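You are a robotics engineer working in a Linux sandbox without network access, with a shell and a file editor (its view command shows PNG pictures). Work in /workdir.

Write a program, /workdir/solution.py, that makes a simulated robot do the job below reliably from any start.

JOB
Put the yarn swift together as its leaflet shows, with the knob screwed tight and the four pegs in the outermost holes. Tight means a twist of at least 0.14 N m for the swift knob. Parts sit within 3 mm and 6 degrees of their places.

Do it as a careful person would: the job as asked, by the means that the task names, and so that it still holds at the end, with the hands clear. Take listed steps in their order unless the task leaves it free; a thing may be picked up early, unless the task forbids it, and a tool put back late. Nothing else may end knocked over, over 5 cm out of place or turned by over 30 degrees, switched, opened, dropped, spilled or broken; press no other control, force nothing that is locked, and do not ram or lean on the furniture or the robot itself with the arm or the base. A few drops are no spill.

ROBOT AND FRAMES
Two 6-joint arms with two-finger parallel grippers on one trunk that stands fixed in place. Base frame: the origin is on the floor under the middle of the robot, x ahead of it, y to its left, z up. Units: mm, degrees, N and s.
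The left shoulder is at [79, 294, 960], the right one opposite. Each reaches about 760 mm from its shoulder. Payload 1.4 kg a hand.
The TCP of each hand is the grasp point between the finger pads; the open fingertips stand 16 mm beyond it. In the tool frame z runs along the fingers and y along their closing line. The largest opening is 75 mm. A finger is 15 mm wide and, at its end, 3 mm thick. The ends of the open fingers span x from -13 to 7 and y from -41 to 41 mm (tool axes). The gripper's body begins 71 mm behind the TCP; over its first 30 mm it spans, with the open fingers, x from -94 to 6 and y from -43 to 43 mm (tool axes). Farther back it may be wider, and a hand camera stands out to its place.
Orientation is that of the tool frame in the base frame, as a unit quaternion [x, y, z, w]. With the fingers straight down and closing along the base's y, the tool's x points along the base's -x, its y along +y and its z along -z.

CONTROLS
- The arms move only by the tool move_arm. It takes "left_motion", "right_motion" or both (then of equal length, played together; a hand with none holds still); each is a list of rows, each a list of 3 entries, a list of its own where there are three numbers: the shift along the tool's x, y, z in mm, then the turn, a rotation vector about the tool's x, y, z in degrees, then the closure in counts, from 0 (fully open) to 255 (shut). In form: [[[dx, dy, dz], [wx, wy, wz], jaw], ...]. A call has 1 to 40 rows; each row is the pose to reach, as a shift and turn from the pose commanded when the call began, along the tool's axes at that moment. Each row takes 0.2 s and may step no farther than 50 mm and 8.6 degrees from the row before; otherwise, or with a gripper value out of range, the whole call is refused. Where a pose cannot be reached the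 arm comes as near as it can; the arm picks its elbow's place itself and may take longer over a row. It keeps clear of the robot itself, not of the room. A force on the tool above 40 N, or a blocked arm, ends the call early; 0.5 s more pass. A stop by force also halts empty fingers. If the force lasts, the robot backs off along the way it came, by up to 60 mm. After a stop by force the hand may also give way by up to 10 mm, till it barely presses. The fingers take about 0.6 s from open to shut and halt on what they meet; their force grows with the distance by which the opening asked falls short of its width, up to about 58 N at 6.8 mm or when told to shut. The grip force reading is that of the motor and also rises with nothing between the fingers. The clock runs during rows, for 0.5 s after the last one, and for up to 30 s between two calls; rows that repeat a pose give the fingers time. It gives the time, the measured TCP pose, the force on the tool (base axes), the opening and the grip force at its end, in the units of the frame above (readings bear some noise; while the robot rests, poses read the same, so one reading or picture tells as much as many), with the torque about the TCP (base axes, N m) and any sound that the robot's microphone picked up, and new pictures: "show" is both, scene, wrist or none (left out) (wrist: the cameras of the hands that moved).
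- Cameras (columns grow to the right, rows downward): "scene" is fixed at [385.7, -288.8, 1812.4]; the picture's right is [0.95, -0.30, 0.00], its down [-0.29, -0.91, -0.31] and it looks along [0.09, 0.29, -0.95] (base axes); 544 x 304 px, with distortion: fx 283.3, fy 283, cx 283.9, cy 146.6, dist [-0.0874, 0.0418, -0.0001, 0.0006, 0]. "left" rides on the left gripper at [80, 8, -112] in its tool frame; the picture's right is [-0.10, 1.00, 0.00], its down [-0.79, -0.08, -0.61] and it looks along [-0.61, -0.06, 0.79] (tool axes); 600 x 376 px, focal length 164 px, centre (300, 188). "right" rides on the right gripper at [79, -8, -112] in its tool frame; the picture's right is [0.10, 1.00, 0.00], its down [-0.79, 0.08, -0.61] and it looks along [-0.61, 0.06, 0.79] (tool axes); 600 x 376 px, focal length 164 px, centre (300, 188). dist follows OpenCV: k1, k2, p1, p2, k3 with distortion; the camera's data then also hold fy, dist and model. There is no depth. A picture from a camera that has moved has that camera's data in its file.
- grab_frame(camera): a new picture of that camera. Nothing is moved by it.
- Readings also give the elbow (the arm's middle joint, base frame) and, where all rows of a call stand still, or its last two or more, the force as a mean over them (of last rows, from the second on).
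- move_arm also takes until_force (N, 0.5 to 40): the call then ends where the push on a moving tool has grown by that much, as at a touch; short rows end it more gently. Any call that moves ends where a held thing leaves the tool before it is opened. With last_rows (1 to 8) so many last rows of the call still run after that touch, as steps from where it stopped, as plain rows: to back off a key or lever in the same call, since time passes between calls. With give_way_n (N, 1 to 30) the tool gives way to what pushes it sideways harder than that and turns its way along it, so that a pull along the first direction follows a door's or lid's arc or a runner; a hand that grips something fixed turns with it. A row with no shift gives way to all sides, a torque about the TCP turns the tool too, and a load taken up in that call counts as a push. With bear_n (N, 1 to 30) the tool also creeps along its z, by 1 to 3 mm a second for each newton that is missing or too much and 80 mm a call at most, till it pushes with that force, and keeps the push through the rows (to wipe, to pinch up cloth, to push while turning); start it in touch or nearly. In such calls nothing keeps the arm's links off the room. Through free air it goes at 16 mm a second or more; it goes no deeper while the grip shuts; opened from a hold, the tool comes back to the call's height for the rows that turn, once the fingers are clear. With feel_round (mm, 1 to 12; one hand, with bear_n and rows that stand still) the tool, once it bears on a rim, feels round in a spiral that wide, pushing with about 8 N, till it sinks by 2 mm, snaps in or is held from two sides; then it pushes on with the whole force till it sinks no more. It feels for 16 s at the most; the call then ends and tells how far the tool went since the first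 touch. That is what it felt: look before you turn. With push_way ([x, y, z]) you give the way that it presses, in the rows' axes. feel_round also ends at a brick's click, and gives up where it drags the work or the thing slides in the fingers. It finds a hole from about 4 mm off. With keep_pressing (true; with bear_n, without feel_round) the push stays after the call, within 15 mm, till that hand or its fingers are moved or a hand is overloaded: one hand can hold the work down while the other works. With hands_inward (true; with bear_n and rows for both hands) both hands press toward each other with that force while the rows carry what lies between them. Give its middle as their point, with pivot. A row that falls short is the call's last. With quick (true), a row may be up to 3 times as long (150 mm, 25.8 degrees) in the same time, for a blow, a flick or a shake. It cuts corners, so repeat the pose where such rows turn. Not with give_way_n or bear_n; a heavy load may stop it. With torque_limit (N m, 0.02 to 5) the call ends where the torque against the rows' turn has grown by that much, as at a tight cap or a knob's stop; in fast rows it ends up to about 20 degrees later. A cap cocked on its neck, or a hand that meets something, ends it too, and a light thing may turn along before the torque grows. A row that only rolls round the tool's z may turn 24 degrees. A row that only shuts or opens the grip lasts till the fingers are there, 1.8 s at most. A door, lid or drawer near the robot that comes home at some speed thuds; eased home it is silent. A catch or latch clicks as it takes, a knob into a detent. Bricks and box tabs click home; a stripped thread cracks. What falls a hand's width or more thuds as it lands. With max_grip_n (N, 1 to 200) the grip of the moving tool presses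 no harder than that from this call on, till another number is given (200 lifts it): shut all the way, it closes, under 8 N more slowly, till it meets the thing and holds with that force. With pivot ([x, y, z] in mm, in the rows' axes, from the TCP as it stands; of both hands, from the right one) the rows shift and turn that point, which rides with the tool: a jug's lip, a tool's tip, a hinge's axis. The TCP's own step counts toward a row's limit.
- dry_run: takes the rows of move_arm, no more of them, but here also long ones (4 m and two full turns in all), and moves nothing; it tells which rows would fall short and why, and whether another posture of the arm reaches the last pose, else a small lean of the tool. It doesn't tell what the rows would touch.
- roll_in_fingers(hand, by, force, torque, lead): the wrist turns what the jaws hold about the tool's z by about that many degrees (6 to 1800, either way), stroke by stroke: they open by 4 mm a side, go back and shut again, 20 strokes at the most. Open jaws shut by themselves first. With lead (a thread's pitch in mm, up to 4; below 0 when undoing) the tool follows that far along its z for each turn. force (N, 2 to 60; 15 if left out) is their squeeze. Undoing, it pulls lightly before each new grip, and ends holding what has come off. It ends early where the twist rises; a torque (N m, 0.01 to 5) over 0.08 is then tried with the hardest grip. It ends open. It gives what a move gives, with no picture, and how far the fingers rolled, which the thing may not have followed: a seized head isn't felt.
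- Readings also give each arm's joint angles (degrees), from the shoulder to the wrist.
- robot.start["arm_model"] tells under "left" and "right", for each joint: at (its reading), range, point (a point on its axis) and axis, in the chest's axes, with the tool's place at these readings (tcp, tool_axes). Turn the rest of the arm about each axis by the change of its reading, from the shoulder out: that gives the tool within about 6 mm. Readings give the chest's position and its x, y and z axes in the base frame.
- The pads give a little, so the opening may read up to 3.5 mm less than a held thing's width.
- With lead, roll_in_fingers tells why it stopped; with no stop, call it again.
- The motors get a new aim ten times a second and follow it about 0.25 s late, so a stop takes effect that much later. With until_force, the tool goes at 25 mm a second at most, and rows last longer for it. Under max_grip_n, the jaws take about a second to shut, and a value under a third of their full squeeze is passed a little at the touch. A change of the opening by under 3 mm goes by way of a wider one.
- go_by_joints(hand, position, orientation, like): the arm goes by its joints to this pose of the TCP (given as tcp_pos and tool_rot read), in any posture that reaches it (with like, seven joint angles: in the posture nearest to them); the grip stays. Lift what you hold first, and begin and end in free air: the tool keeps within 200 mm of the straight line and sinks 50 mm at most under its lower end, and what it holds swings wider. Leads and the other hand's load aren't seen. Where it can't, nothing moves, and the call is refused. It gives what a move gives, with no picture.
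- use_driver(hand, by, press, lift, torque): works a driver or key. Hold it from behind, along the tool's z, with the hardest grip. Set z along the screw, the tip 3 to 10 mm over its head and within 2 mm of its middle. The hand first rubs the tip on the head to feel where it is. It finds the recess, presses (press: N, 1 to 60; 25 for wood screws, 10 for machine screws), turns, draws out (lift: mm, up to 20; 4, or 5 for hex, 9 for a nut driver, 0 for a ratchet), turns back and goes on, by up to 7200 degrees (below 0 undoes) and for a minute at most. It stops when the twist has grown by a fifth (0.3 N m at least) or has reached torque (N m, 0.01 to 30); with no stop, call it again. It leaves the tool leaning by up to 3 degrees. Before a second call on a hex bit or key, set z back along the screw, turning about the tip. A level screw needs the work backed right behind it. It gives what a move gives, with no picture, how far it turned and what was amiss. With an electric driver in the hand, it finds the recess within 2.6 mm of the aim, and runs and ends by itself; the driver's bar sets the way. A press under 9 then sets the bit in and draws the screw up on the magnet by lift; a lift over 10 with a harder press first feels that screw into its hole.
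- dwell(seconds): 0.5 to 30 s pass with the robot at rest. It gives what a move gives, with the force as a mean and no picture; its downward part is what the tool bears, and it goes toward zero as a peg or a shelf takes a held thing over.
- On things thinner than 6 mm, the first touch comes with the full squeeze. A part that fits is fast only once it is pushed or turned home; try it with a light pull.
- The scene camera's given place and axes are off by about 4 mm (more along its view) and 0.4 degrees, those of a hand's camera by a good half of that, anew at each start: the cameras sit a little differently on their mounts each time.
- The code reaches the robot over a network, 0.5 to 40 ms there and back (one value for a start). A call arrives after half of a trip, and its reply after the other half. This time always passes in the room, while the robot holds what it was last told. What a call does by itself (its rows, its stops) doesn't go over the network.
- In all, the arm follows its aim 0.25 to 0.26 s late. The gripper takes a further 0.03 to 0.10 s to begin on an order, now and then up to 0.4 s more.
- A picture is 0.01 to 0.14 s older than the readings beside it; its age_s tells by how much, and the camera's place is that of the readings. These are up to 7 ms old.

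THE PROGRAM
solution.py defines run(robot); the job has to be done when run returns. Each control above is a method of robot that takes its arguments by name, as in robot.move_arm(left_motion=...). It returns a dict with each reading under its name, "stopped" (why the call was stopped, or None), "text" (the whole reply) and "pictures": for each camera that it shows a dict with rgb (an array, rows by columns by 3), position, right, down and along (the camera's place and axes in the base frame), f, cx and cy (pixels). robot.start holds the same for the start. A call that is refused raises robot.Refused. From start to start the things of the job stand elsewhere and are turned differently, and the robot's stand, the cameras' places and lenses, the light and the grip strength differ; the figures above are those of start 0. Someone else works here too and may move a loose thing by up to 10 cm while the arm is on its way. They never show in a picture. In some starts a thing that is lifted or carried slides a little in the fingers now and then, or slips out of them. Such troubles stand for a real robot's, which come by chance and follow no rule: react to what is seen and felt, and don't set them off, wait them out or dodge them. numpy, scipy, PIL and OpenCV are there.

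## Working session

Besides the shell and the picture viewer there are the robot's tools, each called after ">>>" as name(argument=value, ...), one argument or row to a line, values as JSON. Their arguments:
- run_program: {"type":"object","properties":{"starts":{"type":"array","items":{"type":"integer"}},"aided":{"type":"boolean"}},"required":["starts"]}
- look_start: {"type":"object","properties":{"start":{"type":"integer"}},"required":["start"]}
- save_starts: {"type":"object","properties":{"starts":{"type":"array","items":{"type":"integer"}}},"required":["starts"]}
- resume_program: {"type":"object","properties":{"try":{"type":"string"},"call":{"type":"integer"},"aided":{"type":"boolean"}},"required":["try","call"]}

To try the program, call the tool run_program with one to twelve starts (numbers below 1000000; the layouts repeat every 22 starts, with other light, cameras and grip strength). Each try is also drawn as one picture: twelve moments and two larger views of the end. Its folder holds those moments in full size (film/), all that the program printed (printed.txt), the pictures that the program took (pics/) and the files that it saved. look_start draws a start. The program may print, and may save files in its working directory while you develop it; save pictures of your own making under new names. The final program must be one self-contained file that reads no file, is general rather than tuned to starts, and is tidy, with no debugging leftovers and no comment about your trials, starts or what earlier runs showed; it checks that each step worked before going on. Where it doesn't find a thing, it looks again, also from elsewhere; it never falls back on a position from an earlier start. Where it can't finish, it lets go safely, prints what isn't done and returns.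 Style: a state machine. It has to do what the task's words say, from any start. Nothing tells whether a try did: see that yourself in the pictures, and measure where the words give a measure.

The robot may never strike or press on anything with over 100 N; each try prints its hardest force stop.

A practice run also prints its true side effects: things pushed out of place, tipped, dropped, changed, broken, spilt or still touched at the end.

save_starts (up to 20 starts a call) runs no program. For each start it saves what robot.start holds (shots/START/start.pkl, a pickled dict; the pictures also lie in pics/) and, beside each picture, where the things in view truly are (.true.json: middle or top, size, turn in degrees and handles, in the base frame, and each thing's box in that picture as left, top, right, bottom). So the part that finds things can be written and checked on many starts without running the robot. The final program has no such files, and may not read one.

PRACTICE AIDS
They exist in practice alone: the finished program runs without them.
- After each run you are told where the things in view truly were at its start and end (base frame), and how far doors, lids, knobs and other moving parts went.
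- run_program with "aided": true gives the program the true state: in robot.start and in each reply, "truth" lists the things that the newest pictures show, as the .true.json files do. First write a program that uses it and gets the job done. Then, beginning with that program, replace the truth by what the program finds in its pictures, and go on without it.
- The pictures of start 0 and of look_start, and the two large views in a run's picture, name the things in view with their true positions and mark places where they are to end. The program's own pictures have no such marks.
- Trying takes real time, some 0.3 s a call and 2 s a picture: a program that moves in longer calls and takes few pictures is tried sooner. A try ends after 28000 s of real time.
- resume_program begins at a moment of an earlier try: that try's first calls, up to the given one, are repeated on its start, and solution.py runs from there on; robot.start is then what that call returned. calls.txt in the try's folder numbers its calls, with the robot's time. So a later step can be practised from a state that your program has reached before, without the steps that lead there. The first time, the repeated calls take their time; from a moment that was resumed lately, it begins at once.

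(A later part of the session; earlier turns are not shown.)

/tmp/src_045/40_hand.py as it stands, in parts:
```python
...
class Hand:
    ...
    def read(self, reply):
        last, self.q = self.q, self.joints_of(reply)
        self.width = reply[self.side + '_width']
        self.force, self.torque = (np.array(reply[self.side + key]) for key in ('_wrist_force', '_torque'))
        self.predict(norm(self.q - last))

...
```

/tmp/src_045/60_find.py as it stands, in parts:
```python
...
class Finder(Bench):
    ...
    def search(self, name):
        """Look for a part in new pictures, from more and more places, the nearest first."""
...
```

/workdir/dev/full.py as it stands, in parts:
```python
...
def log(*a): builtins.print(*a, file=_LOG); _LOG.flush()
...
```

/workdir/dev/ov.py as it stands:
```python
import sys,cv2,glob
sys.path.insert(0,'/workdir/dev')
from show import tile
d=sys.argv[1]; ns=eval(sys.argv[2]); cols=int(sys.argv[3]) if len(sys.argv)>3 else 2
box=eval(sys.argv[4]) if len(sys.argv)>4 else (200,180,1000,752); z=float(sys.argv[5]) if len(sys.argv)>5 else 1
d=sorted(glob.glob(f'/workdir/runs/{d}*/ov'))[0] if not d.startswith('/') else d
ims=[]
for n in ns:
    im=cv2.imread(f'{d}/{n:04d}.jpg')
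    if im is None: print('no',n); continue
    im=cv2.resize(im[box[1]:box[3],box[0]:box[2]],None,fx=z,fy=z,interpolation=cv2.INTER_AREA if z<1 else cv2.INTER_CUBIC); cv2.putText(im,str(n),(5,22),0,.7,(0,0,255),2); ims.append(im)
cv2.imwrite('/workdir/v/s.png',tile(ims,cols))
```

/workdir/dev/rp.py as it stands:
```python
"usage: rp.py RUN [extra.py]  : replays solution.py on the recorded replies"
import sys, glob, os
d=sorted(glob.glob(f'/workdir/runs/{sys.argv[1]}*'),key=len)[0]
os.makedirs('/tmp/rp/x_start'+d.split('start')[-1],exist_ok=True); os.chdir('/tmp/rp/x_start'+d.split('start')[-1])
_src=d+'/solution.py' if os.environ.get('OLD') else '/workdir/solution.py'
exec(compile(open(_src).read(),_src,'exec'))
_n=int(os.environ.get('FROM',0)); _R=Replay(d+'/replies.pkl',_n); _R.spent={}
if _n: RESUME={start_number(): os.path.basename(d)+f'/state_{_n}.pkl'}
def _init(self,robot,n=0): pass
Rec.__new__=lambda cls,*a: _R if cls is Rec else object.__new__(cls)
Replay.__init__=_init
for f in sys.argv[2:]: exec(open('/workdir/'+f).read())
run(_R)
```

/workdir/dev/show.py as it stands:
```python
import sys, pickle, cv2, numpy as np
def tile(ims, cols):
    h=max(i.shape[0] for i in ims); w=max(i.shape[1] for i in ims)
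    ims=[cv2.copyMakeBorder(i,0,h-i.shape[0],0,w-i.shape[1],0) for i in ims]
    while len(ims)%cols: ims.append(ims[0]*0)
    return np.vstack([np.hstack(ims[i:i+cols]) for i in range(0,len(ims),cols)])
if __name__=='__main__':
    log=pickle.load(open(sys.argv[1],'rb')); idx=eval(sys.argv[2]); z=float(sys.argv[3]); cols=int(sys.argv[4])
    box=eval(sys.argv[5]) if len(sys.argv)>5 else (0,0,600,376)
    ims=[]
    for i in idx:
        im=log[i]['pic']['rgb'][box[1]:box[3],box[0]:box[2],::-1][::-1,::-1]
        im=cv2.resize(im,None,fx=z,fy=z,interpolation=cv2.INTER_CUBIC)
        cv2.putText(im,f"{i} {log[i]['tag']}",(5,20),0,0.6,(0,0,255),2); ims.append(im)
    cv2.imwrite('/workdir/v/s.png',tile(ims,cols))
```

View /workdir/v/s.png

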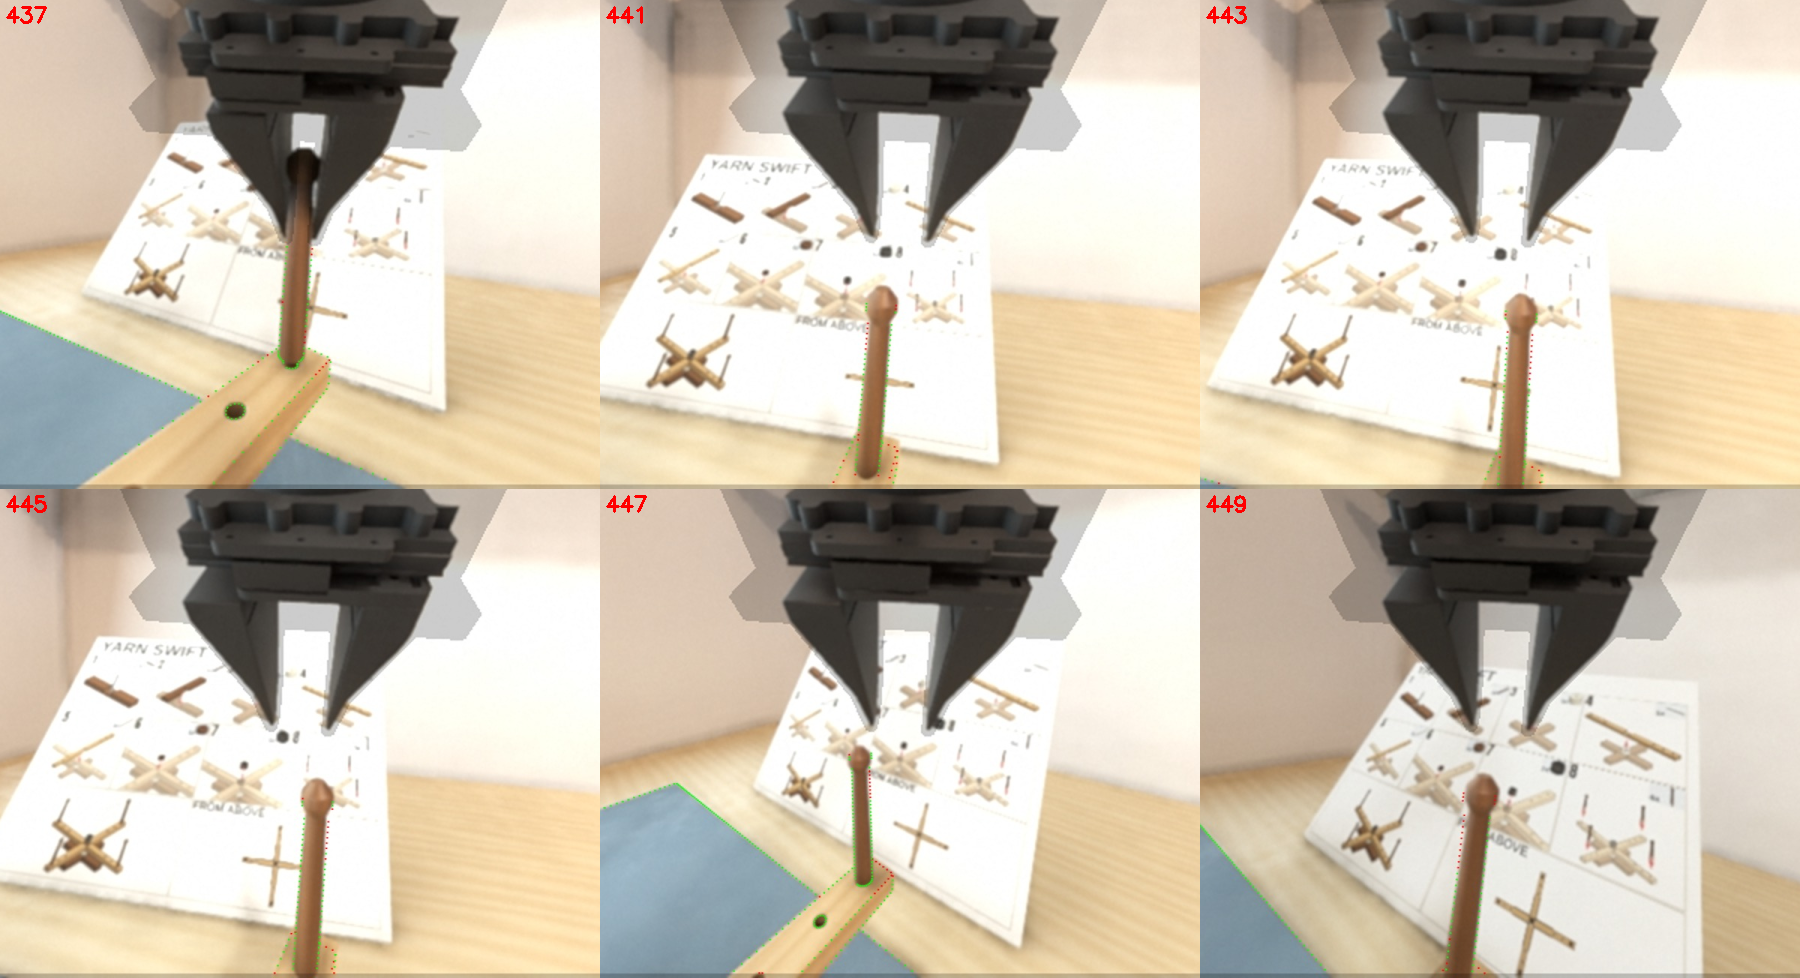

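```bash
cd /workdir && dev/ex 045_start15 72 166; grep -h "verify.* peg " runs/045*/log.txt | awk '{for(i=1;i<=NF;i++) if($i=="peg") print $(i+1), $(NF-2), $NF}' | tr '\n' ';'
```

```text
== 72 t129.9 fetch lower
  72   planned lower l c10.5 off -51 z25 pitch 38 roll 15 seat14
== 72 t129.9 bring_in_reach lower
  72   pull False
== 72 t129.9 fetch lower
  72   planned lower l c10.5 off -51 z25 pitch 38 roll 15 seat14
  75 l pick      0.92 [635.  56. 812.] F[-6.  1.  0.] w46.0 lower 0.92/91 [637.7   5.3 758. ] y-90.2 t0.0
  77 l pick      0.89 [638.  54. 795.] F[-1.  0.  0.] w46.0 lower 0.93/87 [637.8   5.4 758. ] y-90.2 t0.0
  79 l pick      0.87 [636.  55. 773.] F[ 6. -2.  0.] w46.0 lower 0.82/89 [637.8   5.4 758. ] y-90.2 t0.0
  81 l pick      0.86 [635.  55. 776.] F[-2.  1.  2.] w30.4 lower 0.84/76 [637.8   5.9 759.6] y-90.4 t0.3
== 81 t152.9 insert lower
  84 l hover     0.87 [527.  24. 876.] F[ 6. -2. -1.] w29.2 lower 0.84/76 [517.7 -24.6 857.8] y-104.7 t7.4 miss[ 4.1 -6.2  0.1][-0.3  1.2 57.9]
  86 l hover     0.84 [527.  19. 871.] F[-7.  1. -2.] w29.2 lower 0.79/73 [515.6 -28.1 851.6] y-105.2 t0.3 miss[ 0.3  0.2 -0.5][-0.3 -3.3 51.6]
  88 l hover     0.85 [529.  22. 862.] F[ 1. -1. -1.] w29.2 lower 0.85/76 [517.5 -25.2 843.5] y-104.8 t0.3 miss[ 0.   0.3 -0.1][-0.9 -0.  43.5]
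  90 l sink      0.88 [528.  23. 850.] F[-0. -0. -0.] w29.2 lower 0.82/76 [516.6 -24.8 830.7] y-104.8 t0.4 miss[ 0.1  0.4 -0.1][-1.9 -0.7 30.7]
  92 l sink      0.88 [529.  22. 821.] F[-1.  1.  1.] w29.2 lower 0.81/74 [517.8 -25.6 801.9] y-104.8 t0.2 miss[ 0.1  0.2 -0.1][-0.6 -0.2  1.9]
== 93 t170.3 verify lower
  94 l verify    0.87 [531.  20. 819.] F[ 2. -0.  1.] w41.2 lower 0.82/82 [518.6 -25.9 800.4] y-104.6 t0.1
== 95 t172.0 fetch upper
  95   planned NONE
== 95 t172.0 bring_in_reach upper
  95   planned NONE
  95   planned NONE
  95   planned NONE
  98 l pull      0.76 [729.  45. 808.] F[-2.  0.  1.] w0.0 upper 0.76/99 [698.7 -54.2 758. ] y-90.0 t0.0
 100 l pull      0.88 [730.  45. 785.] F[-4.  1.  1.] w0.0 upper 0.87/68 [698.7 -54.1 758. ] y-90.0 t0.0
 102 l pull      0.86 [731.  47. 767.] F[-6.  2.  2.] w0.0 upper 0.84/63 [698.7 -54.2 758. ] y-90.0 t0.0
 104 l pull      0.85 [732.  48. 765.] F[ 4. -2. -0.] w0.0 upper 0.83/62 [698.9 -54.3 758. ] y-90.0 t0.0
 107 l pull      0.79 [713.  48. 766.] F[ 7. -1.  1.] w0.0 upper 0.79/57 [690.8 -53.9 758. ] y-87.8 t0.0
 109 l pull      0.85 [693.  48. 768.] F[ 6. -0.  1.] w0.0 upper 0.89/67 [680.6 -54.4 758. ] y-84.3 t0.0
 111 l pull      0.93 [693.  45. 781.] F[-1. -0. -2.] w0.0 upper 0.92/92 [682.1 -54.  758. ] y-84.0 t0.0
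 111   pull True
== 111 t198.9 fetch upper
 111   planned upper l c21.4 off-105 z27 pitch 37 roll 21 seat 0
 114 l pick      0.88 [670.  51. 815.] F[-5.  1.  1.] w45.5 upper 0.92/98 [681.6 -53.9 758. ] y-83.7 t0.0
 116 l pick      0.89 [667.  49. 793.] F[2. 0. 2.] w45.5 upper 0.90/101 [681.4 -53.7 758. ] y-83.7 t0.0
 118 l pick      0.89 [671.  48. 791.] F[-7.  2.  3.] w45.8 upper 0.87/98 [681.3 -53.6 758. ] y-83.8 t0.0
 120 l pick      0.88 [671.  48. 791.] F[-4.  1.  3.] w45.5 upper 0.87/97 [681.3 -53.6 758. ] y-83.7 t0.0
!! 122 upper/fetch: the upper is not where it was ['pick']
== 122 t222.6 recover upper
 127 r overlook  0.89 [ 400. -308.  967.] F[-4. -1. -1.] w75.0
 129 r overlook  0.90 [ 483. -207.  943.] F[4. 0. 2.] w75.0
 131 r overlook  0.88 [ 395. -305.  971.] F[ 2.  0. -0.] w75.0
 133 r overlook  0.91 [ 479. -209.  946.] F[-3. -1. -1.] w75.0
 134   find upper True [682. -55. 749.] y-84 t0
== 134 t243.5 fetch upper
 134   planned upper l c21.3 off-105 z27 pitch 37 roll 21 seat 0
 137 l pick      0.93 [668.  48. 816.] F[-5.  3.  0.] w46.0 upper 0.94/92 [681.4 -54.8 758. ] y-83.8 t0.0
 139 l pick      0.89 [667.  48. 792.] F[-5.  1.  2.] w46.0 upper 0.85/100 [681.6 -54.5 758. ] y-83.8 t0.0
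 141 l pick      0.85 [667.  48. 778.] F[-1.  0.  0.] w46.0 upper 0.86/95 [681.6 -54.2 758. ] y-83.8 t0.0
 143 l pick      0.90 [668.  49. 774.] F[ 4. -2.  1.] w46.0 upper 0.87/92 [681.5 -54.2 758. ] y-83.8 t0.0
 145 l pick      0.85 [667.  49. 778.] F[ 4. -2.  3.] w30.4 upper 0.83/86 [682.  -54.2 760.4] y-84.5 t1.2
== 145 t263.4 insert upper
 148 l hover     0.55 [420. -11. 882.] F[-0. -0.  1.] w29.2 upper 0.07/77 [522.  -34.5 865.2] y-15.4 t9.7 miss[ 1.2  9.6 -1. ][ 5.6  4.6 65. ]
 149 l hover     0.54 [421. -11. 882.] F[-0. -0.  1.] w29.2 upper 0.06/76 [522.2 -34.4 865.1] y-15.2 t9.7 miss[ 1.1  9.7 -0.8][ 5.3  4.8 65. ]
!! 149 upper/insert: the upper is not where it was ['thread', 'approach', 'hover']
== 149 t272.3 recover upper
!! 151 upper/recover: the left arm cannot reach that far ['set_down', 'put_back', 'line']
== 151 t283.4 recover upper
== 151 t283.4 insert upper
 154 l hover     0.56 [419.  -9. 882.] F[ 1. -0.  1.] w29.2 upper 0.02/77 [519.6 -35.5 866.8] y-15.2 t1.9 miss[ 1.9 -1.1 -0.7][ 8.8  2.8 66.5]
 155 l hover     0.57 [419.  -9. 882.] F[ 1. -0.  1.] w29.2 upper 0.01/76 [519.7 -35.5 866.8] y-15.1 t1.9 miss[ 1.9 -1.1 -0.7][ 8.9  2.9 66.5]
!! 155 upper/insert: the upper is not where it was ['thread', 'approach', 'hover']
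== 155 t291.9 recover upper
!! 157 upper/recover: the left arm cannot reach that far ['set_down', 'put_back', 'line']
== 157 t303.8 recover upper
== 157 t303.8 insert upper
 160 l hover     0.58 [420. -10. 882.] F[0. 1. 1.] w29.2 upper 0.04/77 [521.1 -34.8 865.1] y-14.4 t1.3 miss[ 1.1 -1.   0. ][ 7.8  4.1 64.8]
 161 l hover     0.58 [420. -10. 881.] F[0. 1. 1.] w29.2 upper 0.03/76 [521.1 -34.8 864.8] y-14.4 t1.3 miss[ 1. -1.  0.][ 7.8  4.1 64.4]
!! 161 upper/insert: the upper is not where it was ['thread', 'approach', 'hover']
== 161 t312.1 recover upper
!! 163 upper/recover: the left arm cannot reach that far ['set_down', 'put_back', 'line']
== 163 t324.1 give_up upper
!! 165 upper/give_up: the left arm cannot reach that far ['set_down', 'put_back', 'line']
0.87/56 856.9] t0.2;0.80/59 857.2] t0.5;0.90/60 856.9] t0.2;0.93/66 856.4] t0.1;0.77/55 856.4] t0.5;0.80/56 856.8] t0.1;0.79/61 856.7] t0.0;0.74/48 855.9] t0.2;0.76/52 855.8] t0.2;0.74/60 856.5] t1.5;0.94/43 857.2] t2.3;0.73/58 856.2] t0.3;0.92/58 856.6] t0.1;0.86/61 857.1] t0.2;0.88/47 855.9] t0.1;0.82/57 857.1] t0.2;0.85/64 856.9] t0.2;0.85/66 856.6] t0.0;0.83/55 ] t0.4;0.97/57 856.2] t0.2;0.90/61 856.5] t0.2;0.87/66 856.8] t0.1;0.85/49 856.1] t0.2;0.82/56 857.2] t0.1;0.87/66 856.5] t0.1;0.87/63 856.8] t0.2;0.81/49 855.8] t0.2;0.90/54 ] t0.3;0.98/50 856.4] t0.3;0.93/64 ] t0.2;0.71/47 855.8] t0.3;0.80/57 857.1] t0.2;0.81/60 857.2] t0.3;0.82/68 856.9] t0.1;0.86/59 856.4] t0.1;0.81/59 856.4] t0.2;1.00/50 856.5] t0.2;0.90/62 856.4] t0.1;0.87/57 ] t0.1;0.84/56 ] t0.4;0.86/63 857.1] t0.3;0.85/66 856.2] t0.2;
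```

View /workdir/runs/045_start15/film.png

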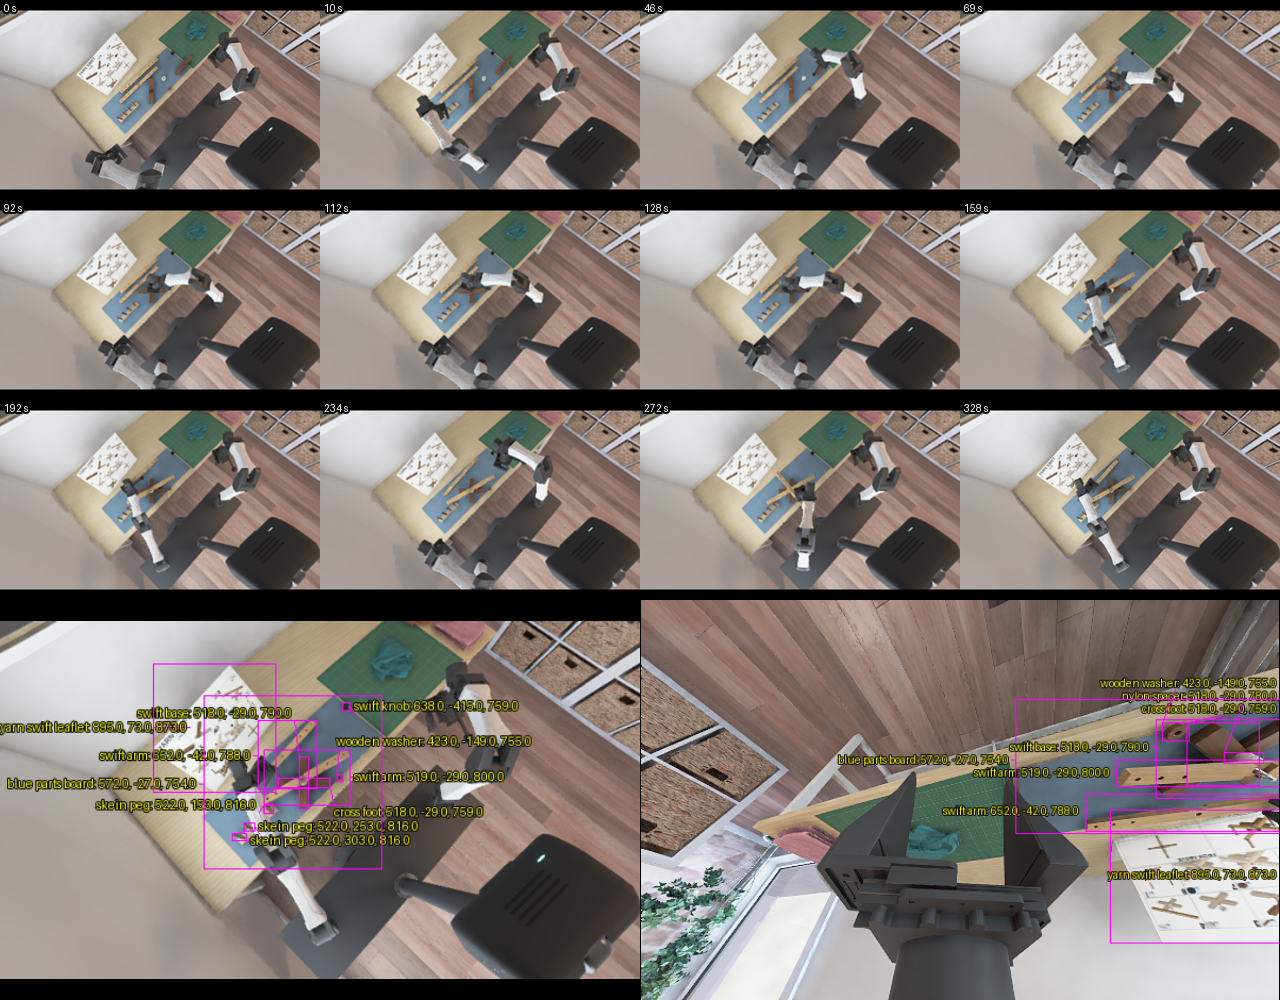

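```bash
cd /workdir && python dev/ov.py 045_start15 "[111,120,145,148]" 2 "(0,0,1200,752)" .75; dev/lg 044_start15 | cut -c1-250 | head -20
```

```text
044_start15
0 t0 begin survey: 
board [1. 2.] 0.0 
12 t23.3 fetch foot: (rc1.2off-38z19pitch30roll0se) pick5 >22 hover4 sink hover2 sink wiggle sink
46 t90.1 fetch spacer: (rc0.8off-4z19pitch30roll0sea) pick4 >54 hover5 sink2
73 t127.1 fetch lower: (lc10.5off-51z25pitch38roll15)
73 t127.1 bring_in_reach lower: pull
73 t127.1 fetch lower: (lc10.5off-51z25pitch38roll15) pick5 >84 hover4 sink2
100 t170.9 fetch upper: NONE
100 t170.9 bring_in_reach upper: NONE3 pull8
116 t197.7 fetch upper: NONE
116 t197.7 bring_in_reach upper: NONE3 pull8
131 t215.1 fetch upper: (lc16.0off-51z27pitch37roll21) pick5 >142 hover3 sink hover sink wiggle sink
161 t264.8 fetch washer: (rc0.7off-4z19pitch30roll0sea) pick4 >170 hover3 sink2
184 t302.5 fetch knob: (rc1.9off-5z19pitch42roll0sea) pick5 >195 hover5 height6 hover4 height3
236 t383.4 screw_down tightening: 18 strokes
364 t654.5 fetch peg1: (lc0.2off-0z90pitch35roll0sea) pick5 >374 hover5 depth2
394 t695.1 fetch peg2: (lc0.3off-0z90pitch35roll0sea) pick5 >404 hover2 depth3
419 t732.6 fetch peg3: (lc1.8off1z90pitch55roll0seat) pick4 >427 hover5 depth2
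447 t774.6 fetch peg4: NONE
```

View /workdir/v/s.png

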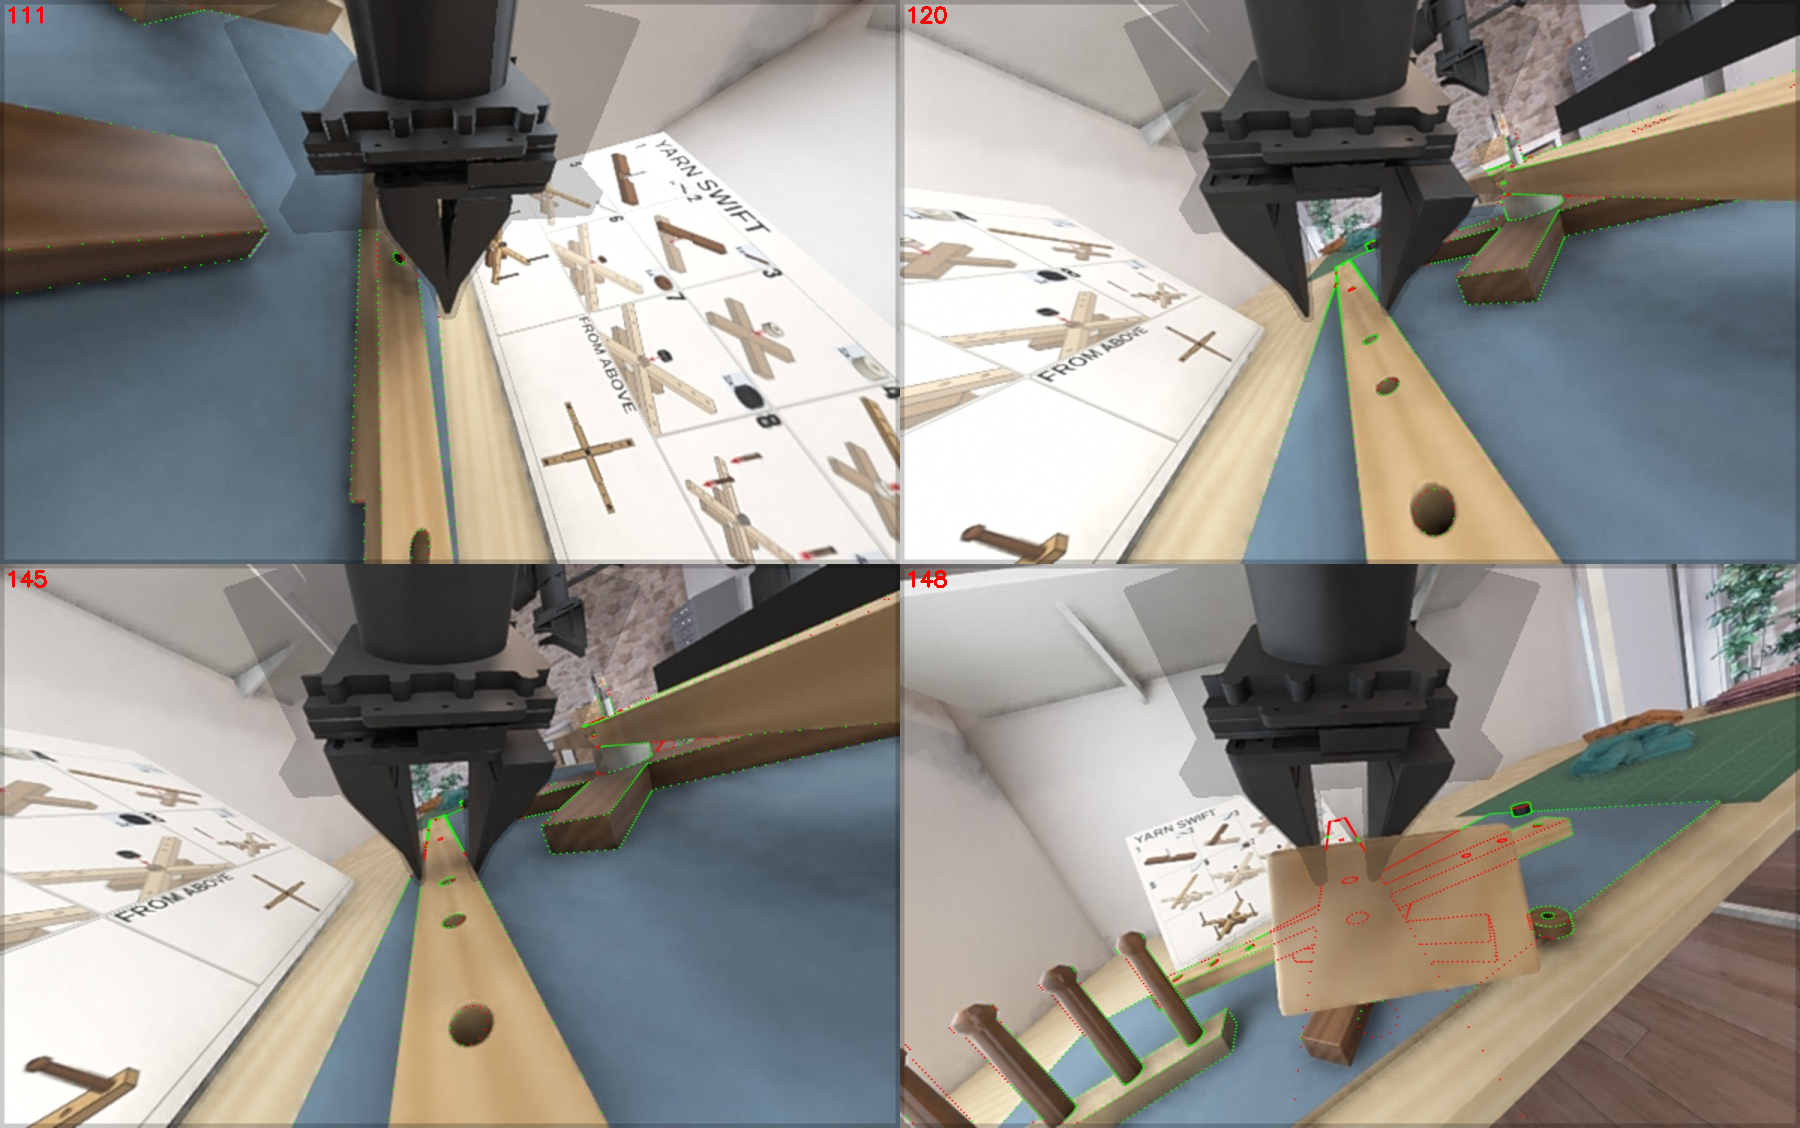

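```bash
cd /workdir && python - <<'EOF'
import glob,re
rows=[]
for p in sorted(glob.glob('runs/04[2-5]*/log.txt')):
    plan=None; L=open(p).read().split('\n')
    for i,l in enumerate(L):
        if 'planned' in l and 'NONE' not in l: plan=l
        if l.startswith('==') and re.search('insert (lower|upper)',l) and plan:
            m=re.search(r'c *([\d.]+) off *(-?\d+) z(\d+) pitch *(-?\d+) roll *(-?\d+)',plan)
            h=[x for x in L[i+1:i+4] if ' hover ' in x]
            t=re.search(r' t([\d.]+) miss',h[0]).group(1) if h and 'miss' in h[0] else '?'
            j=next((k for k in range(i+1,len(L)) if L[k].startswith(('==','!!'))),i)
            rows.append((abs(int(m.group(2))),int(m.group(5)),float(m.group(1)),int(m.group(4)),t,j-i,L[j][:40] if L[j].startswith('!!') else '',p.split('/')[1],l.split()[-1])); plan=None
for r in sorted(rows):
    if r[0]>35 or abs(r[1])>=12: print(r)
EOF
```

```text
(37, 0, 0.9, 20, '0.6', 5, '', '044_start13', 'upper')
(38, -3, 2.1, 30, '1.9', 9, '', '045_start19', 'upper')
(39, -9, 4.9, 39, '4.3', 7, '', '044_start5', 'lower')
(39, -9, 5.0, 39, '4.3', 8, '', '045_start5', 'lower')
(39, -6, 3.6, 40, '2.4', 10, '', '045_start20', 'upper')
(39, -6, 3.8, 40, '2.5', 8, '', '045_start5', 'upper')
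(39, -6, 3.9, 40, '3.0', 5, '', '045_start20', 'lower')
(39, -6, 4.3, 40, '3.1', 10, '', '045_start7', 'upper')
(39, 3, 3.3, 40, '2.0', 12, '', '045_start0', 'upper')
(39, 6, 3.5, 40, '3.5', 14, '', '044_start13', 'upper')
(39, 9, 4.9, 39, '4.6', 8, '', '044_start11', 'upper')
(39, 9, 5.3, 39, '4.7', 9, '', '044_start8', 'upper')
(39, 12, 7.5, 39, '6.4', 8, '', '045_start18', 'upper')
(51, -18, 13.3, 38, '9.8', 8, '', '044_start5', 'upper')
(51, -9, 6.0, 39, '4.7', 12, '', '044_start14', 'upper')
(51, -3, 3.4, 40, '2.3', 9, '', '044_start6', 'upper')
(51, -3, 3.5, 40, '1.4', 10, '', '044_start16', 'upper')
(51, 3, 3.9, 40, '1.3', 7, '', '044_start6', 'lower')
(51, 12, 8.5, 39, '6.0', 14, '', '044_start18', 'upper')
(51, 12, 8.7, 39, '?', 1, '!! 119 upper/insert: the left arm stoppe', '045_start18', 'upper')
(51, 15, 10.5, 38, '7.3', 7, '', '044_start15', 'lower')
(51, 15, 10.5, 38, '7.4', 6, '', '045_start15', 'lower')
(51, 18, 13.5, 38, '9.3', 11, '', '045_start37', 'upper')
(51, 21, 16.0, 37, '11.1', 9, '', '044_start15', 'upper')
(66, -3, 3.4, 30, '1.6', 8, '', '043_start21', 'upper')
(66, -3, 3.4, 30, '1.6', 12, '', '044_start7', 'upper')
(67, -15, 11.0, 38, '7.7', 10, '', '045_start36', 'lower')
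(67, -15, 11.2, 38, '7.7', 7, '', '044_start14', 'lower')
(67, -15, 11.3, 38, '15.4', 5, '', '045_start2', 'lower')
(67, -6, 5.8, 40, '3.2', 13, '', '045_start36', 'upper')
(67, 15, 10.8, 38, '7.2', 9, '', '045_start37', 'lower')
(85, -3, 5.2, 40, '2.1', 8, '', '045_start2', 'upper')
(105, 21, 21.3, 37, '9.7', 3, '!! 149 upper/insert: the upper is not wh', '045_start15', 'upper')
```

```bash
cd /workdir && dev/ex 045_start18 207 270 170; dev/ex 045_start18 362 396 170
```

```text
== 207 t342.0 fetch knob
 207   planned knob r c 0.7 off  -4 z19 pitch 30 roll  0 seat 5
 209 r pick      0.87 [ 601. -175.  816.] F[ 0. -0.  1.] w45.8 knob 0.96/33 [ 602.  -170.2  759. ] y0.0 t0.0
 211 r pick      0.88 [ 600. -174.  793.] F[ 0. -1.  2.] w45.8 knob 0.94/33 [ 601.9 -170.1  759. ] y0.0 t0.0
 213 r pick      0.79 [ 600. -174.  770.] F[ 1. -0.  2.] w45.8 knob 0.74/35 [ 601.8 -170.   759. ] y0.0 t0.0
 215 r pick      0.81 [ 600. -172.  769.] F[-0. -0.  0.] w45.8 knob 0.73/35 [ 601.7 -170.   759. ] y0.0 t0.0
 218 r pick      0.87 [ 600. -171.  769.] F[ 1. -0. -0.] w30.7 knob 0.96/21 [ 600.9 -170.6  760.2] y-0.0 t1.7
== 218 t355.7 insert knob
 221 r hover     0.90 [472.  71. 871.] F[4. 2. 1.] w30.7 knob 0.59/20 [472.5  70.6 861.7] y58.0 t0.2 miss[-0.2  0.1 28.5][ 4.4 -1.  30.7]
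 223 r hover     0.88 [472.  71. 862.] F[ 0. -1.  1.] w30.7 knob 0.58/19 [472.6  71.2 852.5] y58.1 t0.2 miss[ 0.1 -0.2 28.7][ 4.2 -0.3 21.5]
 225 r hover     0.87 [472.  71. 855.] F[1. 1. 2.] w30.7 knob 0.56/21 [472.1  71.4 845.8] y58.2 t0.1 miss[-0.1 -0.  28.8][ 3.7 -0.5 14.8]
 227 r hover     0.87 [470.  72. 852.] F[-0. -2.  1.] w30.7 knob 0.49/19 [470.7  71.9 843.4] y58.2 t0.3 miss[-0.3 -0.  28.7][ 2.5 -1.2 12.4]
 229 r hover     0.88 [472.  74. 853.] F[4. 2. 0.] w30.7 knob 0.60/20 [472.7  74.1 844.2] y58.1 t0.4 miss[ 0.4 -0.2 28.7][ 2.4  1.9 13.2]
 232 r height    0.89 [473.  75. 851.] F[4. 2. 5.] w30.7 knob 0.53/21 [472.9  75.1 842.1] y58.3 t0.8 miss[ 0.8 -0.3 28.7][ 1.8  2.8 11.1]
 234 r height    0.89 [473.  74. 851.] F[-6. -5.  2.] w30.7 knob 0.50/20 [473.4  74.5 841.9] y58.2 t0.9 miss[ 0.9 -0.  28.8][ 1.6  3.3 10.9]
 236 r height    0.89 [474.  74. 851.] F[-4. -3.  2.] w30.7 knob 0.56/21 [474.1  73.8 842.1] y58.3 t1.3 miss[ 1.3 -0.2 28.9][ 2.8  3.4 11.1]
 238 r height    0.89 [474.  74. 851.] F[-4. -2.  1.] w30.7 knob 0.55/21 [474.4  73.8 842.1] y58.3 t1.3 miss[ 1.3 -0.1 28.9][ 3.   3.7 11.1]
 240 r height    0.88 [475.  71. 851.] F[-2. -2.  6.] w30.7 knob 0.91/21 [475.2  71.1 841.8] y-11.4 t0.8 miss[  0.8   0.2 -40.9][ 6.5  1.1 10.8]
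 242 r height    0.88 [478.  73. 855.] F[-1. -2. -1.] w30.7 knob 0.88/20 [478.3  73.  846.1] y-11.6 t1.8 miss[  1.9   0.1 -41. ][ 6.8  4.7 15.1]
 244 r hover     0.89 [478.  73. 855.] F[1. 0. 0.] w30.7 knob 0.87/19 [478.4  73.4 846.1] y-11.5 t1.9 miss[  1.9   0.1 -41. ][ 6.7  5.  15.2]
 246 r hover     0.86 [473.  72. 858.] F[-3. -2. -1.] w30.7 knob 0.53/19 [473.   71.6 849.2] y42.9 t0.2 miss[-0.2  0.1 13.5][ 3.5  0.2 18.2]
 248 r hover     0.84 [472.  71. 851.] F[2. 2. 0.] w30.7 knob 0.54/19 [471.9  71.3 842.2] y43.0 t0.2 miss[-0.2 -0.  13.6][ 3.5 -1.1 11.2]
 250 r hover     0.86 [472.  73. 854.] F[-1. -1. -1.] w30.7 knob 0.55/21 [472.5  72.7 845.1] y43.0 t0.1 miss[-0.  -0.1 13.6][ 3.4  0.2 14.1]
 252 r hover     0.84 [471.  72. 851.] F[4. 2. 0.] w30.4 knob 0.51/19 [471.1  71.7 842.3] y43.0 t0.2 miss[-0.2 -0.  13.6][ 3.  -1.6 11.3]
 255 r height    0.85 [473.  75. 851.] F[2. 1. 4.] w30.4 knob 0.48/20 [473.3  75.4 842. ] y43.0 t0.8 miss[ 0.8 -0.1 13.5][ 2.1  2.6 11. ]
 257 r height    0.84 [474.  75. 851.] F[-2. -1.  2.] w30.4 knob 0.55/21 [474.6  74.7 842. ] y43.0 t0.8 miss[ 0.8 -0.1 13.7][ 2.1  3.9 11. ]
 259 r height    0.86 [475.  75. 851.] F[-3. -1.  2.] w30.4 knob 0.60/21 [475.4  75.  842. ] y43.3 t1.5 miss[ 1.5  0.  14. ][ 2.8  4.4 11. ]
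 261 r height    0.85 [475.  74. 851.] F[-5. -3.  2.] w30.4 knob 0.54/20 [475.4  74.  842. ] y43.0 t1.3 miss[ 1.3 -0.1 13.6][ 3.6  3.8 11. ]
 263 r height    0.88 [475.  72. 851.] F[-3. -4.  4.] w30.4 knob 0.88/21 [475.5  71.4 841.9] y-26.5 t0.6 miss[  0.6   0.2 -56. ][ 6.3  1.3 10.9]
 265 r height    0.87 [478.  72. 852.] F[-1. -2. -2.] w30.4 knob 0.83/21 [477.9  72.3 843.4] y-26.7 t1.3 miss[  1.3   0.3 -56.2][ 7.2  3.7 12.4]
 267 r hover     0.88 [478.  72. 852.] F[ 2.  2. -0.] w30.4 knob 0.93/20 [478.   72.3 842.6] y-26.7 t1.2 miss[  1.2   0.2 -56.2][ 7.2  3.7 11.6]
 269 r hover     0.90 [473.  72. 860.] F[1. 0. 0.] w30.4 knob 0.61/17 [473.2  71.8 850.5] y73.4 t0.2 miss[-0.   0.2 44.1][ 3.6  0.3 19.5]
== 362 t632.1 fetch knob
 362   planned knob r c 0.7 off  -4 z19 pitch 30 roll  0 seat 7
 364 r pick      0.85 [ 599. -175.  812.] F[ 1.  0. -1.] w45.5 knob 0.94/32 [ 602.5 -173.9  760.3] y-0.2 t1.7
 366 r pick      0.92 [ 599. -175.  793.] F[0. 0. 2.] w45.5 knob 0.97/32 [ 602.7 -173.7  760.1] y-0.2 t2.0
 368 r pick      0.93 [ 601. -174.  770.] F[-1. -0.  1.] w45.5 knob 0.95/32 [ 602.8 -173.7  759.9] y-0.2 t2.3
 370 r pick      0.91 [ 602. -174.  769.] F[ 2. -0. -0.] w45.5 knob 0.89/31 [ 602.8 -173.7  759.9] y-0.2 t2.4
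 373 r pick      0.94 [ 602. -174.  769.] F[ 2. -0. -0.] w30.4 knob 0.93/17 [ 602.9 -174.1  759.9] y-0.2 t2.5
== 373 t643.2 insert knob
 376 r hover     0.89 [473.  71. 871.] F[3. 2. 1.] w30.4 knob 0.55/20 [473.3  71.4 861.7] y88.4 t0.2 miss[ 0.1  0.2 28.9][ 4.9 -0.7 30.7]
 378 r hover     0.88 [470.  71. 855.] F[-4. -3. -1.] w30.4 knob 0.56/19 [470.5  71.4 846. ] y88.6 t0.5 miss[-0.4  0.3 29.2][ 3.2 -2.8 15. ]
 380 r hover     0.88 [472.  73. 854.] F[-3. -1.  0.] w30.4 knob 0.55/20 [472.6  73.3 845.5] y88.6 t0.2 miss[-0.1 -0.2 29.1][ 3.3  0.1 14.5]
 382 r hover     0.89 [471.  73. 853.] F[2. 1. 0.] w30.4 knob 0.52/20 [471.9  73.3 844.3] y88.6 t0.2 miss[-0.1 -0.2 29.1][ 2.8 -0.3 13.3]
 384 r hover     0.88 [471.  73. 851.] F[ 0.  0. -1.] w30.4 knob 0.55/20 [471.6  73.2 841.9] y88.5 t0.3 miss[-0.2 -0.1 29.1][ 2.5 -0.5 10.9]
 387 r height    0.84 [470.  74. 848.] F[ 0. -0.  2.] w30.4 knob 0.29/19 [470.4  74.7 838.9] y88.5 t0.6 miss[ 0.5  0.2 29.2][ 0.6 -1.2  7.9]
 389 r height    0.87 [470.  76. 847.] F[-4. -4.  4.] w30.4 knob 0.69/19 [470.7  75.9 838.8] y19.9 t1.0 miss[  0.3  -1.  -39.8][-0.4 -0.5  7.8]
 391 r height    0.87 [470.  76. 848.] F[-4. -5. -5.] w30.4 knob 0.70/19 [470.9  75.2 839. ] y19.8 t1.1 miss[  0.2  -1.1 -39.9][-0.4 -0.5  8. ]
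== 393 t669.9 verify knob
 394 r verify    0.88 [474.  71. 848.] F[-3. -3. -0.] w42.4 knob 0.68/28 [471.2  74.5 838.7] y59.6 t0.1
== 395 t671.9 screw_down tightening
```

```bash
cd /workdir && dev/lg 045_start2 | grep -A6 -m1 "fetch knob" | cut -c1-200; for d in runs/04[345]_*; do echo -n "$(basename $d): "; dev/lg $(basename $d) | awk -v n=$(basename $d) '$0==n{f=1;next} /^0[0-9]+_start/{f=0} f' | grep -E "(fetch|recover) knob" | grep -o "height[0-9]*" | tr '\n' ' '; echo; done
```

```text
162 t278.3 fetch knob: (rc4.5off-3z19pitch24roll0sea) pick4 >170 hover2 height6 hover3 height6 hover2 height6
!! 222 knob/insert: the knob does not catch the thread ['catch_thread'] 
222 t407.4 recover knob:  >222 hover4 height6 hover4 height4 hover3 height6
!! 277 knob/insert: the knob does not catch the thread ['catch_thread'] 
277 t513.0 recover knob: 
282 t525.1 fetch knob: (rc1.3off1z19pitch36roll0seat) pick5 >292 hover2 height4
309 t572.0 screw_down tightening: 17 strokes
043_start17: height3 
043_start21: height3 height6 
043_start3: height3 
043_start4: height3 
044_start10: height3 
044_start11: height3 
044_start12: height3 
044_start13: height3 
044_start14: height4 
044_start15: height6 height3 
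044_start16: height3 
044_start18: height3 
044_start5: 
044_start6: height6 height3 
044_start7: height3 
044_start8: height5 
045_start0: height3 
045_start1: height3 
045_start15: 
045_start18: height6 height6 height6 height6 height6 height6 height3 
045_start19: height3 
045_start2: height6 height6 height6 height6 height4 height6 height4 
045_start20: height3 
045_start36: height6 height3 
045_start37: height6 height3 height6 height6 height3 
045_start5: height3 
045_start7: height3 
045_start9: height3 
```

```bash
cd /workdir && cat dev/xlag.py; python - <<'EOF'
import glob,re,numpy as np,collections
pairs=collections.defaultdict(list); runs=collections.Counter()
for p in sorted(glob.glob('runs/04[3-5]*/log.txt')):
    seq=[]
    for l in open(p):
        m=re.search(r' hover .* (\w+) [\d.]+/\d+ .*miss\[.*?\]\[(.*?)\]',l)
        if m: seq.append((int(l.split()[0]),m.group(1),np.array(m.group(2).split(),float)))
        else:
            if seq:
                runs[seq[0][1],len(seq)]+=1
                for k,(a,b) in enumerate(zip(seq,seq[1:])):
                    if b[0]-a[0]==2 and np.hypot(*a[2][:2])<8: pairs[min(k,2),a[1] in('lower','upper','foot')].append(np.r_[a[2][:2],b[2][:2]])
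            seq=[]
for k in sorted(pairs):
    A=np.array(pairs[k]); a,b=A[:,:2],A[:,2:]
    for lo,hi in((0,1.3),(1.3,2.5),(2.5,9)):
        s=(np.hypot(*a.T)>lo)&(np.hypot(*a.T)<=hi)
        if s.sum()>2:
            g=(a[s]*b[s]).sum()/(a[s]**2).sum(); print(k,(lo,hi),s.sum(),'gain %.2f'%g,'rms %.2f -> %.2f'%(np.sqrt((b[s]**2).sum(1).mean()),np.sqrt(((b[s]-g*a[s])**2).sum(1).mean())))
EOF
```

```text
_f = Hand.follow
ROWS = []
def _follow(self, path, *a, **k):
    q0, lag0, T0 = self.true_q, self.lag, self.T
    fr = sys._getframe(1)
    while fr.f_code.co_name in ('follow', 'trace', 'line', 'grip', 'rise'): fr = fr.f_back
    _f(self, path, *a, **k)
    ROWS.append((self.robot.n, self.side, fr.f_code.co_name, q0, lag0, path, self.true_q, self.lag, self.load.kind if self.load else None))
    if WATCH[0] <= self.robot.n <= WATCH[1]:
        print(self.robot.n, fr.f_code.co_name[:6].ljust(6), 'step', (path[-1] - q0).round(2), 'err', (self.true_q - path[-1]).round(2), 'lag', self.lag.round(2), 'mm', (self.T[:3, 3] - self.calibration.forward(path[-1])[:3, 3]).round(1))
    if self.robot.n > WATCH[1]: raise SystemExit
Hand.follow = _follow
WATCH = eval(os.environ['WATCH'])
draw_fit = lambda f: None
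(0, False) (0, 1.3) 47 gain -0.06 rms 1.48 -> 1.48
(0, False) (1.3, 2.5) 72 gain 0.29 rms 1.79 -> 1.70
(0, False) (2.5, 9) 79 gain 0.29 rms 2.64 -> 2.33
(0, True) (0, 1.3) 68 gain 0.48 rms 1.36 -> 1.31
(0, True) (1.3, 2.5) 38 gain 0.46 rms 1.90 -> 1.69
(0, True) (2.5, 9) 23 gain 0.32 rms 1.98 -> 1.65
(1, False) (0, 1.3) 17 gain 0.51 rms 1.39 -> 1.28
(1, False) (1.3, 2.5) 84 gain 0.50 rms 1.82 -> 1.54
(1, False) (2.5, 9) 47 gain 0.50 rms 2.65 -> 1.95
(1, True) (0, 1.3) 17 gain 0.36 rms 1.15 -> 1.09
(1, True) (1.3, 2.5) 36 gain 0.58 rms 1.66 -> 1.26
(1, True) (2.5, 9) 17 gain 0.24 rms 1.90 -> 1.76
(2, False) (1.3, 2.5) 105 gain 0.39 rms 1.64 -> 1.47
(2, False) (2.5, 9) 55 gain 0.57 rms 2.58 -> 1.71
(2, True) (1.3, 2.5) 50 gain 0.50 rms 1.55 -> 1.27
(2, True) (2.5, 9) 7 gain 0.50 rms 2.00 -> 1.23
```

```bash
cd /workdir && OLD=1 FROM=218 WATCH="[218,256]" python dev/rp.py 045_start18 dev/xlag.py 2>&1 | tail -22 | cut -c1-220
```

```text
219 approa step [-0.02 -2.44 -1.42  3.86 -0.01 -0.02] err [-0.02  0.66 -0.02 -0.28 -0.02  0.  ] lag [ 0.43 -1.67 -0.43  0.62 -0.01  0.4 ] mm [-0.6 -0.3 -5.6]
220 travel step [ 26.74  -0.71 -19.66  25.22 -14.68 -28.51] err [-0.44  0.53 -0.82  0.62 -0.07 -0.15] lag [ 0.67  0.14  0.25 -0.22 -0.31 -0.19] mm [ 2.9 -3.  -1. ]
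222 hover  step [ 0.49  0.11  2.48 -2.82  0.04  0.09] err [-0.4  -0.27  0.03  0.21  0.09 -0.12] lag [ 0.76  0.59  0.27 -0.54 -0.29  0.05] mm [ 2.4 -3.4  2.2]
224 hover  step [ 0.42  0.31  0.87 -1.12 -0.06  0.18] err [-0.39  0.1  -0.16  0.24 -0.06 -0.28] lag [ 0.76  0.54  0.45 -0.61 -0.25  0.45] mm [ 2.3 -3.  -0.2]
226 hover  step [ 0.39 -0.01  0.23 -0.36  0.03  0.26] err [-0.24 -0.03  0.43 -0.17  0.03 -0.13] lag [ 0.61  0.51  0.   -0.36 -0.2   0.56] mm [ 0.8 -2.5 -1.8]
228 hover  step [ 0.23 -0.04 -0.24  0.   -0.08  0.13] err [-0.21  0.02  0.15 -0.67  0.13  0.1 ] lag [ 0.61  0.31 -0.44  0.29 -0.37  0.43] mm [ 3.1 -0.4 -0.3]
230 hover  step [ 0.21 -0.07 -0.17  0.68 -0.09 -0.07] err [-0.19  0.15 -0.27  0.19  0.09  0.01] lag [ 0.6  -0.1  -0.21  0.15 -0.46  0.25] mm [ 1.5 -1.5 -0.1]
231 catch_ step [ 0.21  0.1   1.85 -2.03 -0.08  0.01] err [-0.19 -0.37 -0.4  -0.04 -0.07 -0.07] lag [ 0.6   0.5   0.71 -0.29 -0.4   0.32] mm [3.1 0.5 5.7]
233 catch_ step [0.18 0.4  0.19 0.23 0.03 0.02] err [-0.41 -0.33 -0.07 -0.35 -0.27 -0.07] lag [ 0.19  1.54 -0.09  0.95  0.32 -0.02] mm [ 4.  -0.8  4.1]
235 catch_ step [ 0.24  0.27  0.35  0.25  0.26 -0.05] err [-0.35 -0.65  0.46 -0.99 -0.36 -0.14] lag [ 0.08  1.84 -0.59  1.59  0.42 -0.04] mm [4.  0.3 4.8]
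237 catch_ step [ 0.38  0.82 -0.74  1.18  0.36  0.17] err [-0.45 -0.68  0.48 -1.04 -0.47 -0.11] lag [ 0.1   1.88 -0.61  1.64  0.48 -0.12] mm [ 4.6 -0.1  5.1]
239 catch_ step [ 5.54  2.17 -4.93  6.43 33.87 68.39] err [-0.43 -0.04  0.35 -1.22 -0.08 -0.57] lag [0.65 2.58 0.21 2.36 0.14 0.91] mm [ 5.2 -0.8 -0.2]
241 catch_ step [-0.   -0.06 -0.57  0.63 -0.   -0.  ] err [-0.04 -0.05 -0.26 -0.63  0.44  0.01] lag [ 0.48 -0.66 -1.04  0.6   0.37  0.59] mm [3.8 1.4 2.8]
243 approa step [-0.01 -0.05 -0.81  0.86 -0.   -0.01] err [ 0.05 -0.02  0.81 -0.89  0.06 -0.07] lag [ 0.39  0.24 -1.24  1.3   0.06  0.64] mm [ 0.   0.3 -3.3]
245 hover  step [ -3.41  -3.99   6.82  -6.36 -26.4  -52.45] err [-0.71 -0.12  0.63 -0.61 -0.33 -0.1 ] lag [ 0.19  0.74 -1.11  0.96 -0.1  -0.23] mm [ 3.9 -4.5 -1.5]
247 hover  step [ 0.39 -0.27  1.28 -1.21  0.07  0.04] err [-0.21  0.34  0.07 -0.01  0.   -0.15] lag [ 0.43 -0.77  0.27 -0.33  0.03 -0.03] mm [ 0.9 -2.2 -3.5]
249 hover  step [ 0.35 -0.11 -0.39  0.26 -0.01  0.19] err [-0.24  0.06 -0.07  0.01 -0.05 -0.15] lag [ 0.61 -0.89 -0.3   0.11  0.06  0.3 ] mm [ 1.7 -1.6 -0.2]
251 hover  step [ 0.34 -0.1   0.21 -0.13  0.    0.2 ] err [-0.34 -0.03  0.58 -0.31 -0.05 -0.21] lag [ 0.72 -0.88 -0.51  0.24  0.1   0.52] mm [ 1.2 -3.3 -2.5]
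253 hover  step [ 0.31  0.11 -0.79  0.47  0.02  0.15] err [-0.17 -0.09  0.22  0.21  0.16 -0.15] lag [ 0.56 -0.28 -0.71  0.12  0.01  0.64] mm [ 0.3 -2.7 -0.6]
254 catch_ step [ 0.19  0.42  1.07 -1.82 -0.14  0.17] err [-0.16 -0.4  -0.22 -0.16  0.05  0.05] lag [ 0.57  0.86  0.55 -0.18 -0.19  0.51] mm [2.9 0.4 5.2]
256 catch_ step [ 0.2   0.36  0.05  0.38 -0.03 -0.04] err [-0.47 -0.23 -0.19 -0.43 -0.07 -0.07] lag [ 0.22  1.34  0.02  0.99  0.11 -0.02] mm [ 5.2 -1.2  3.9]
```

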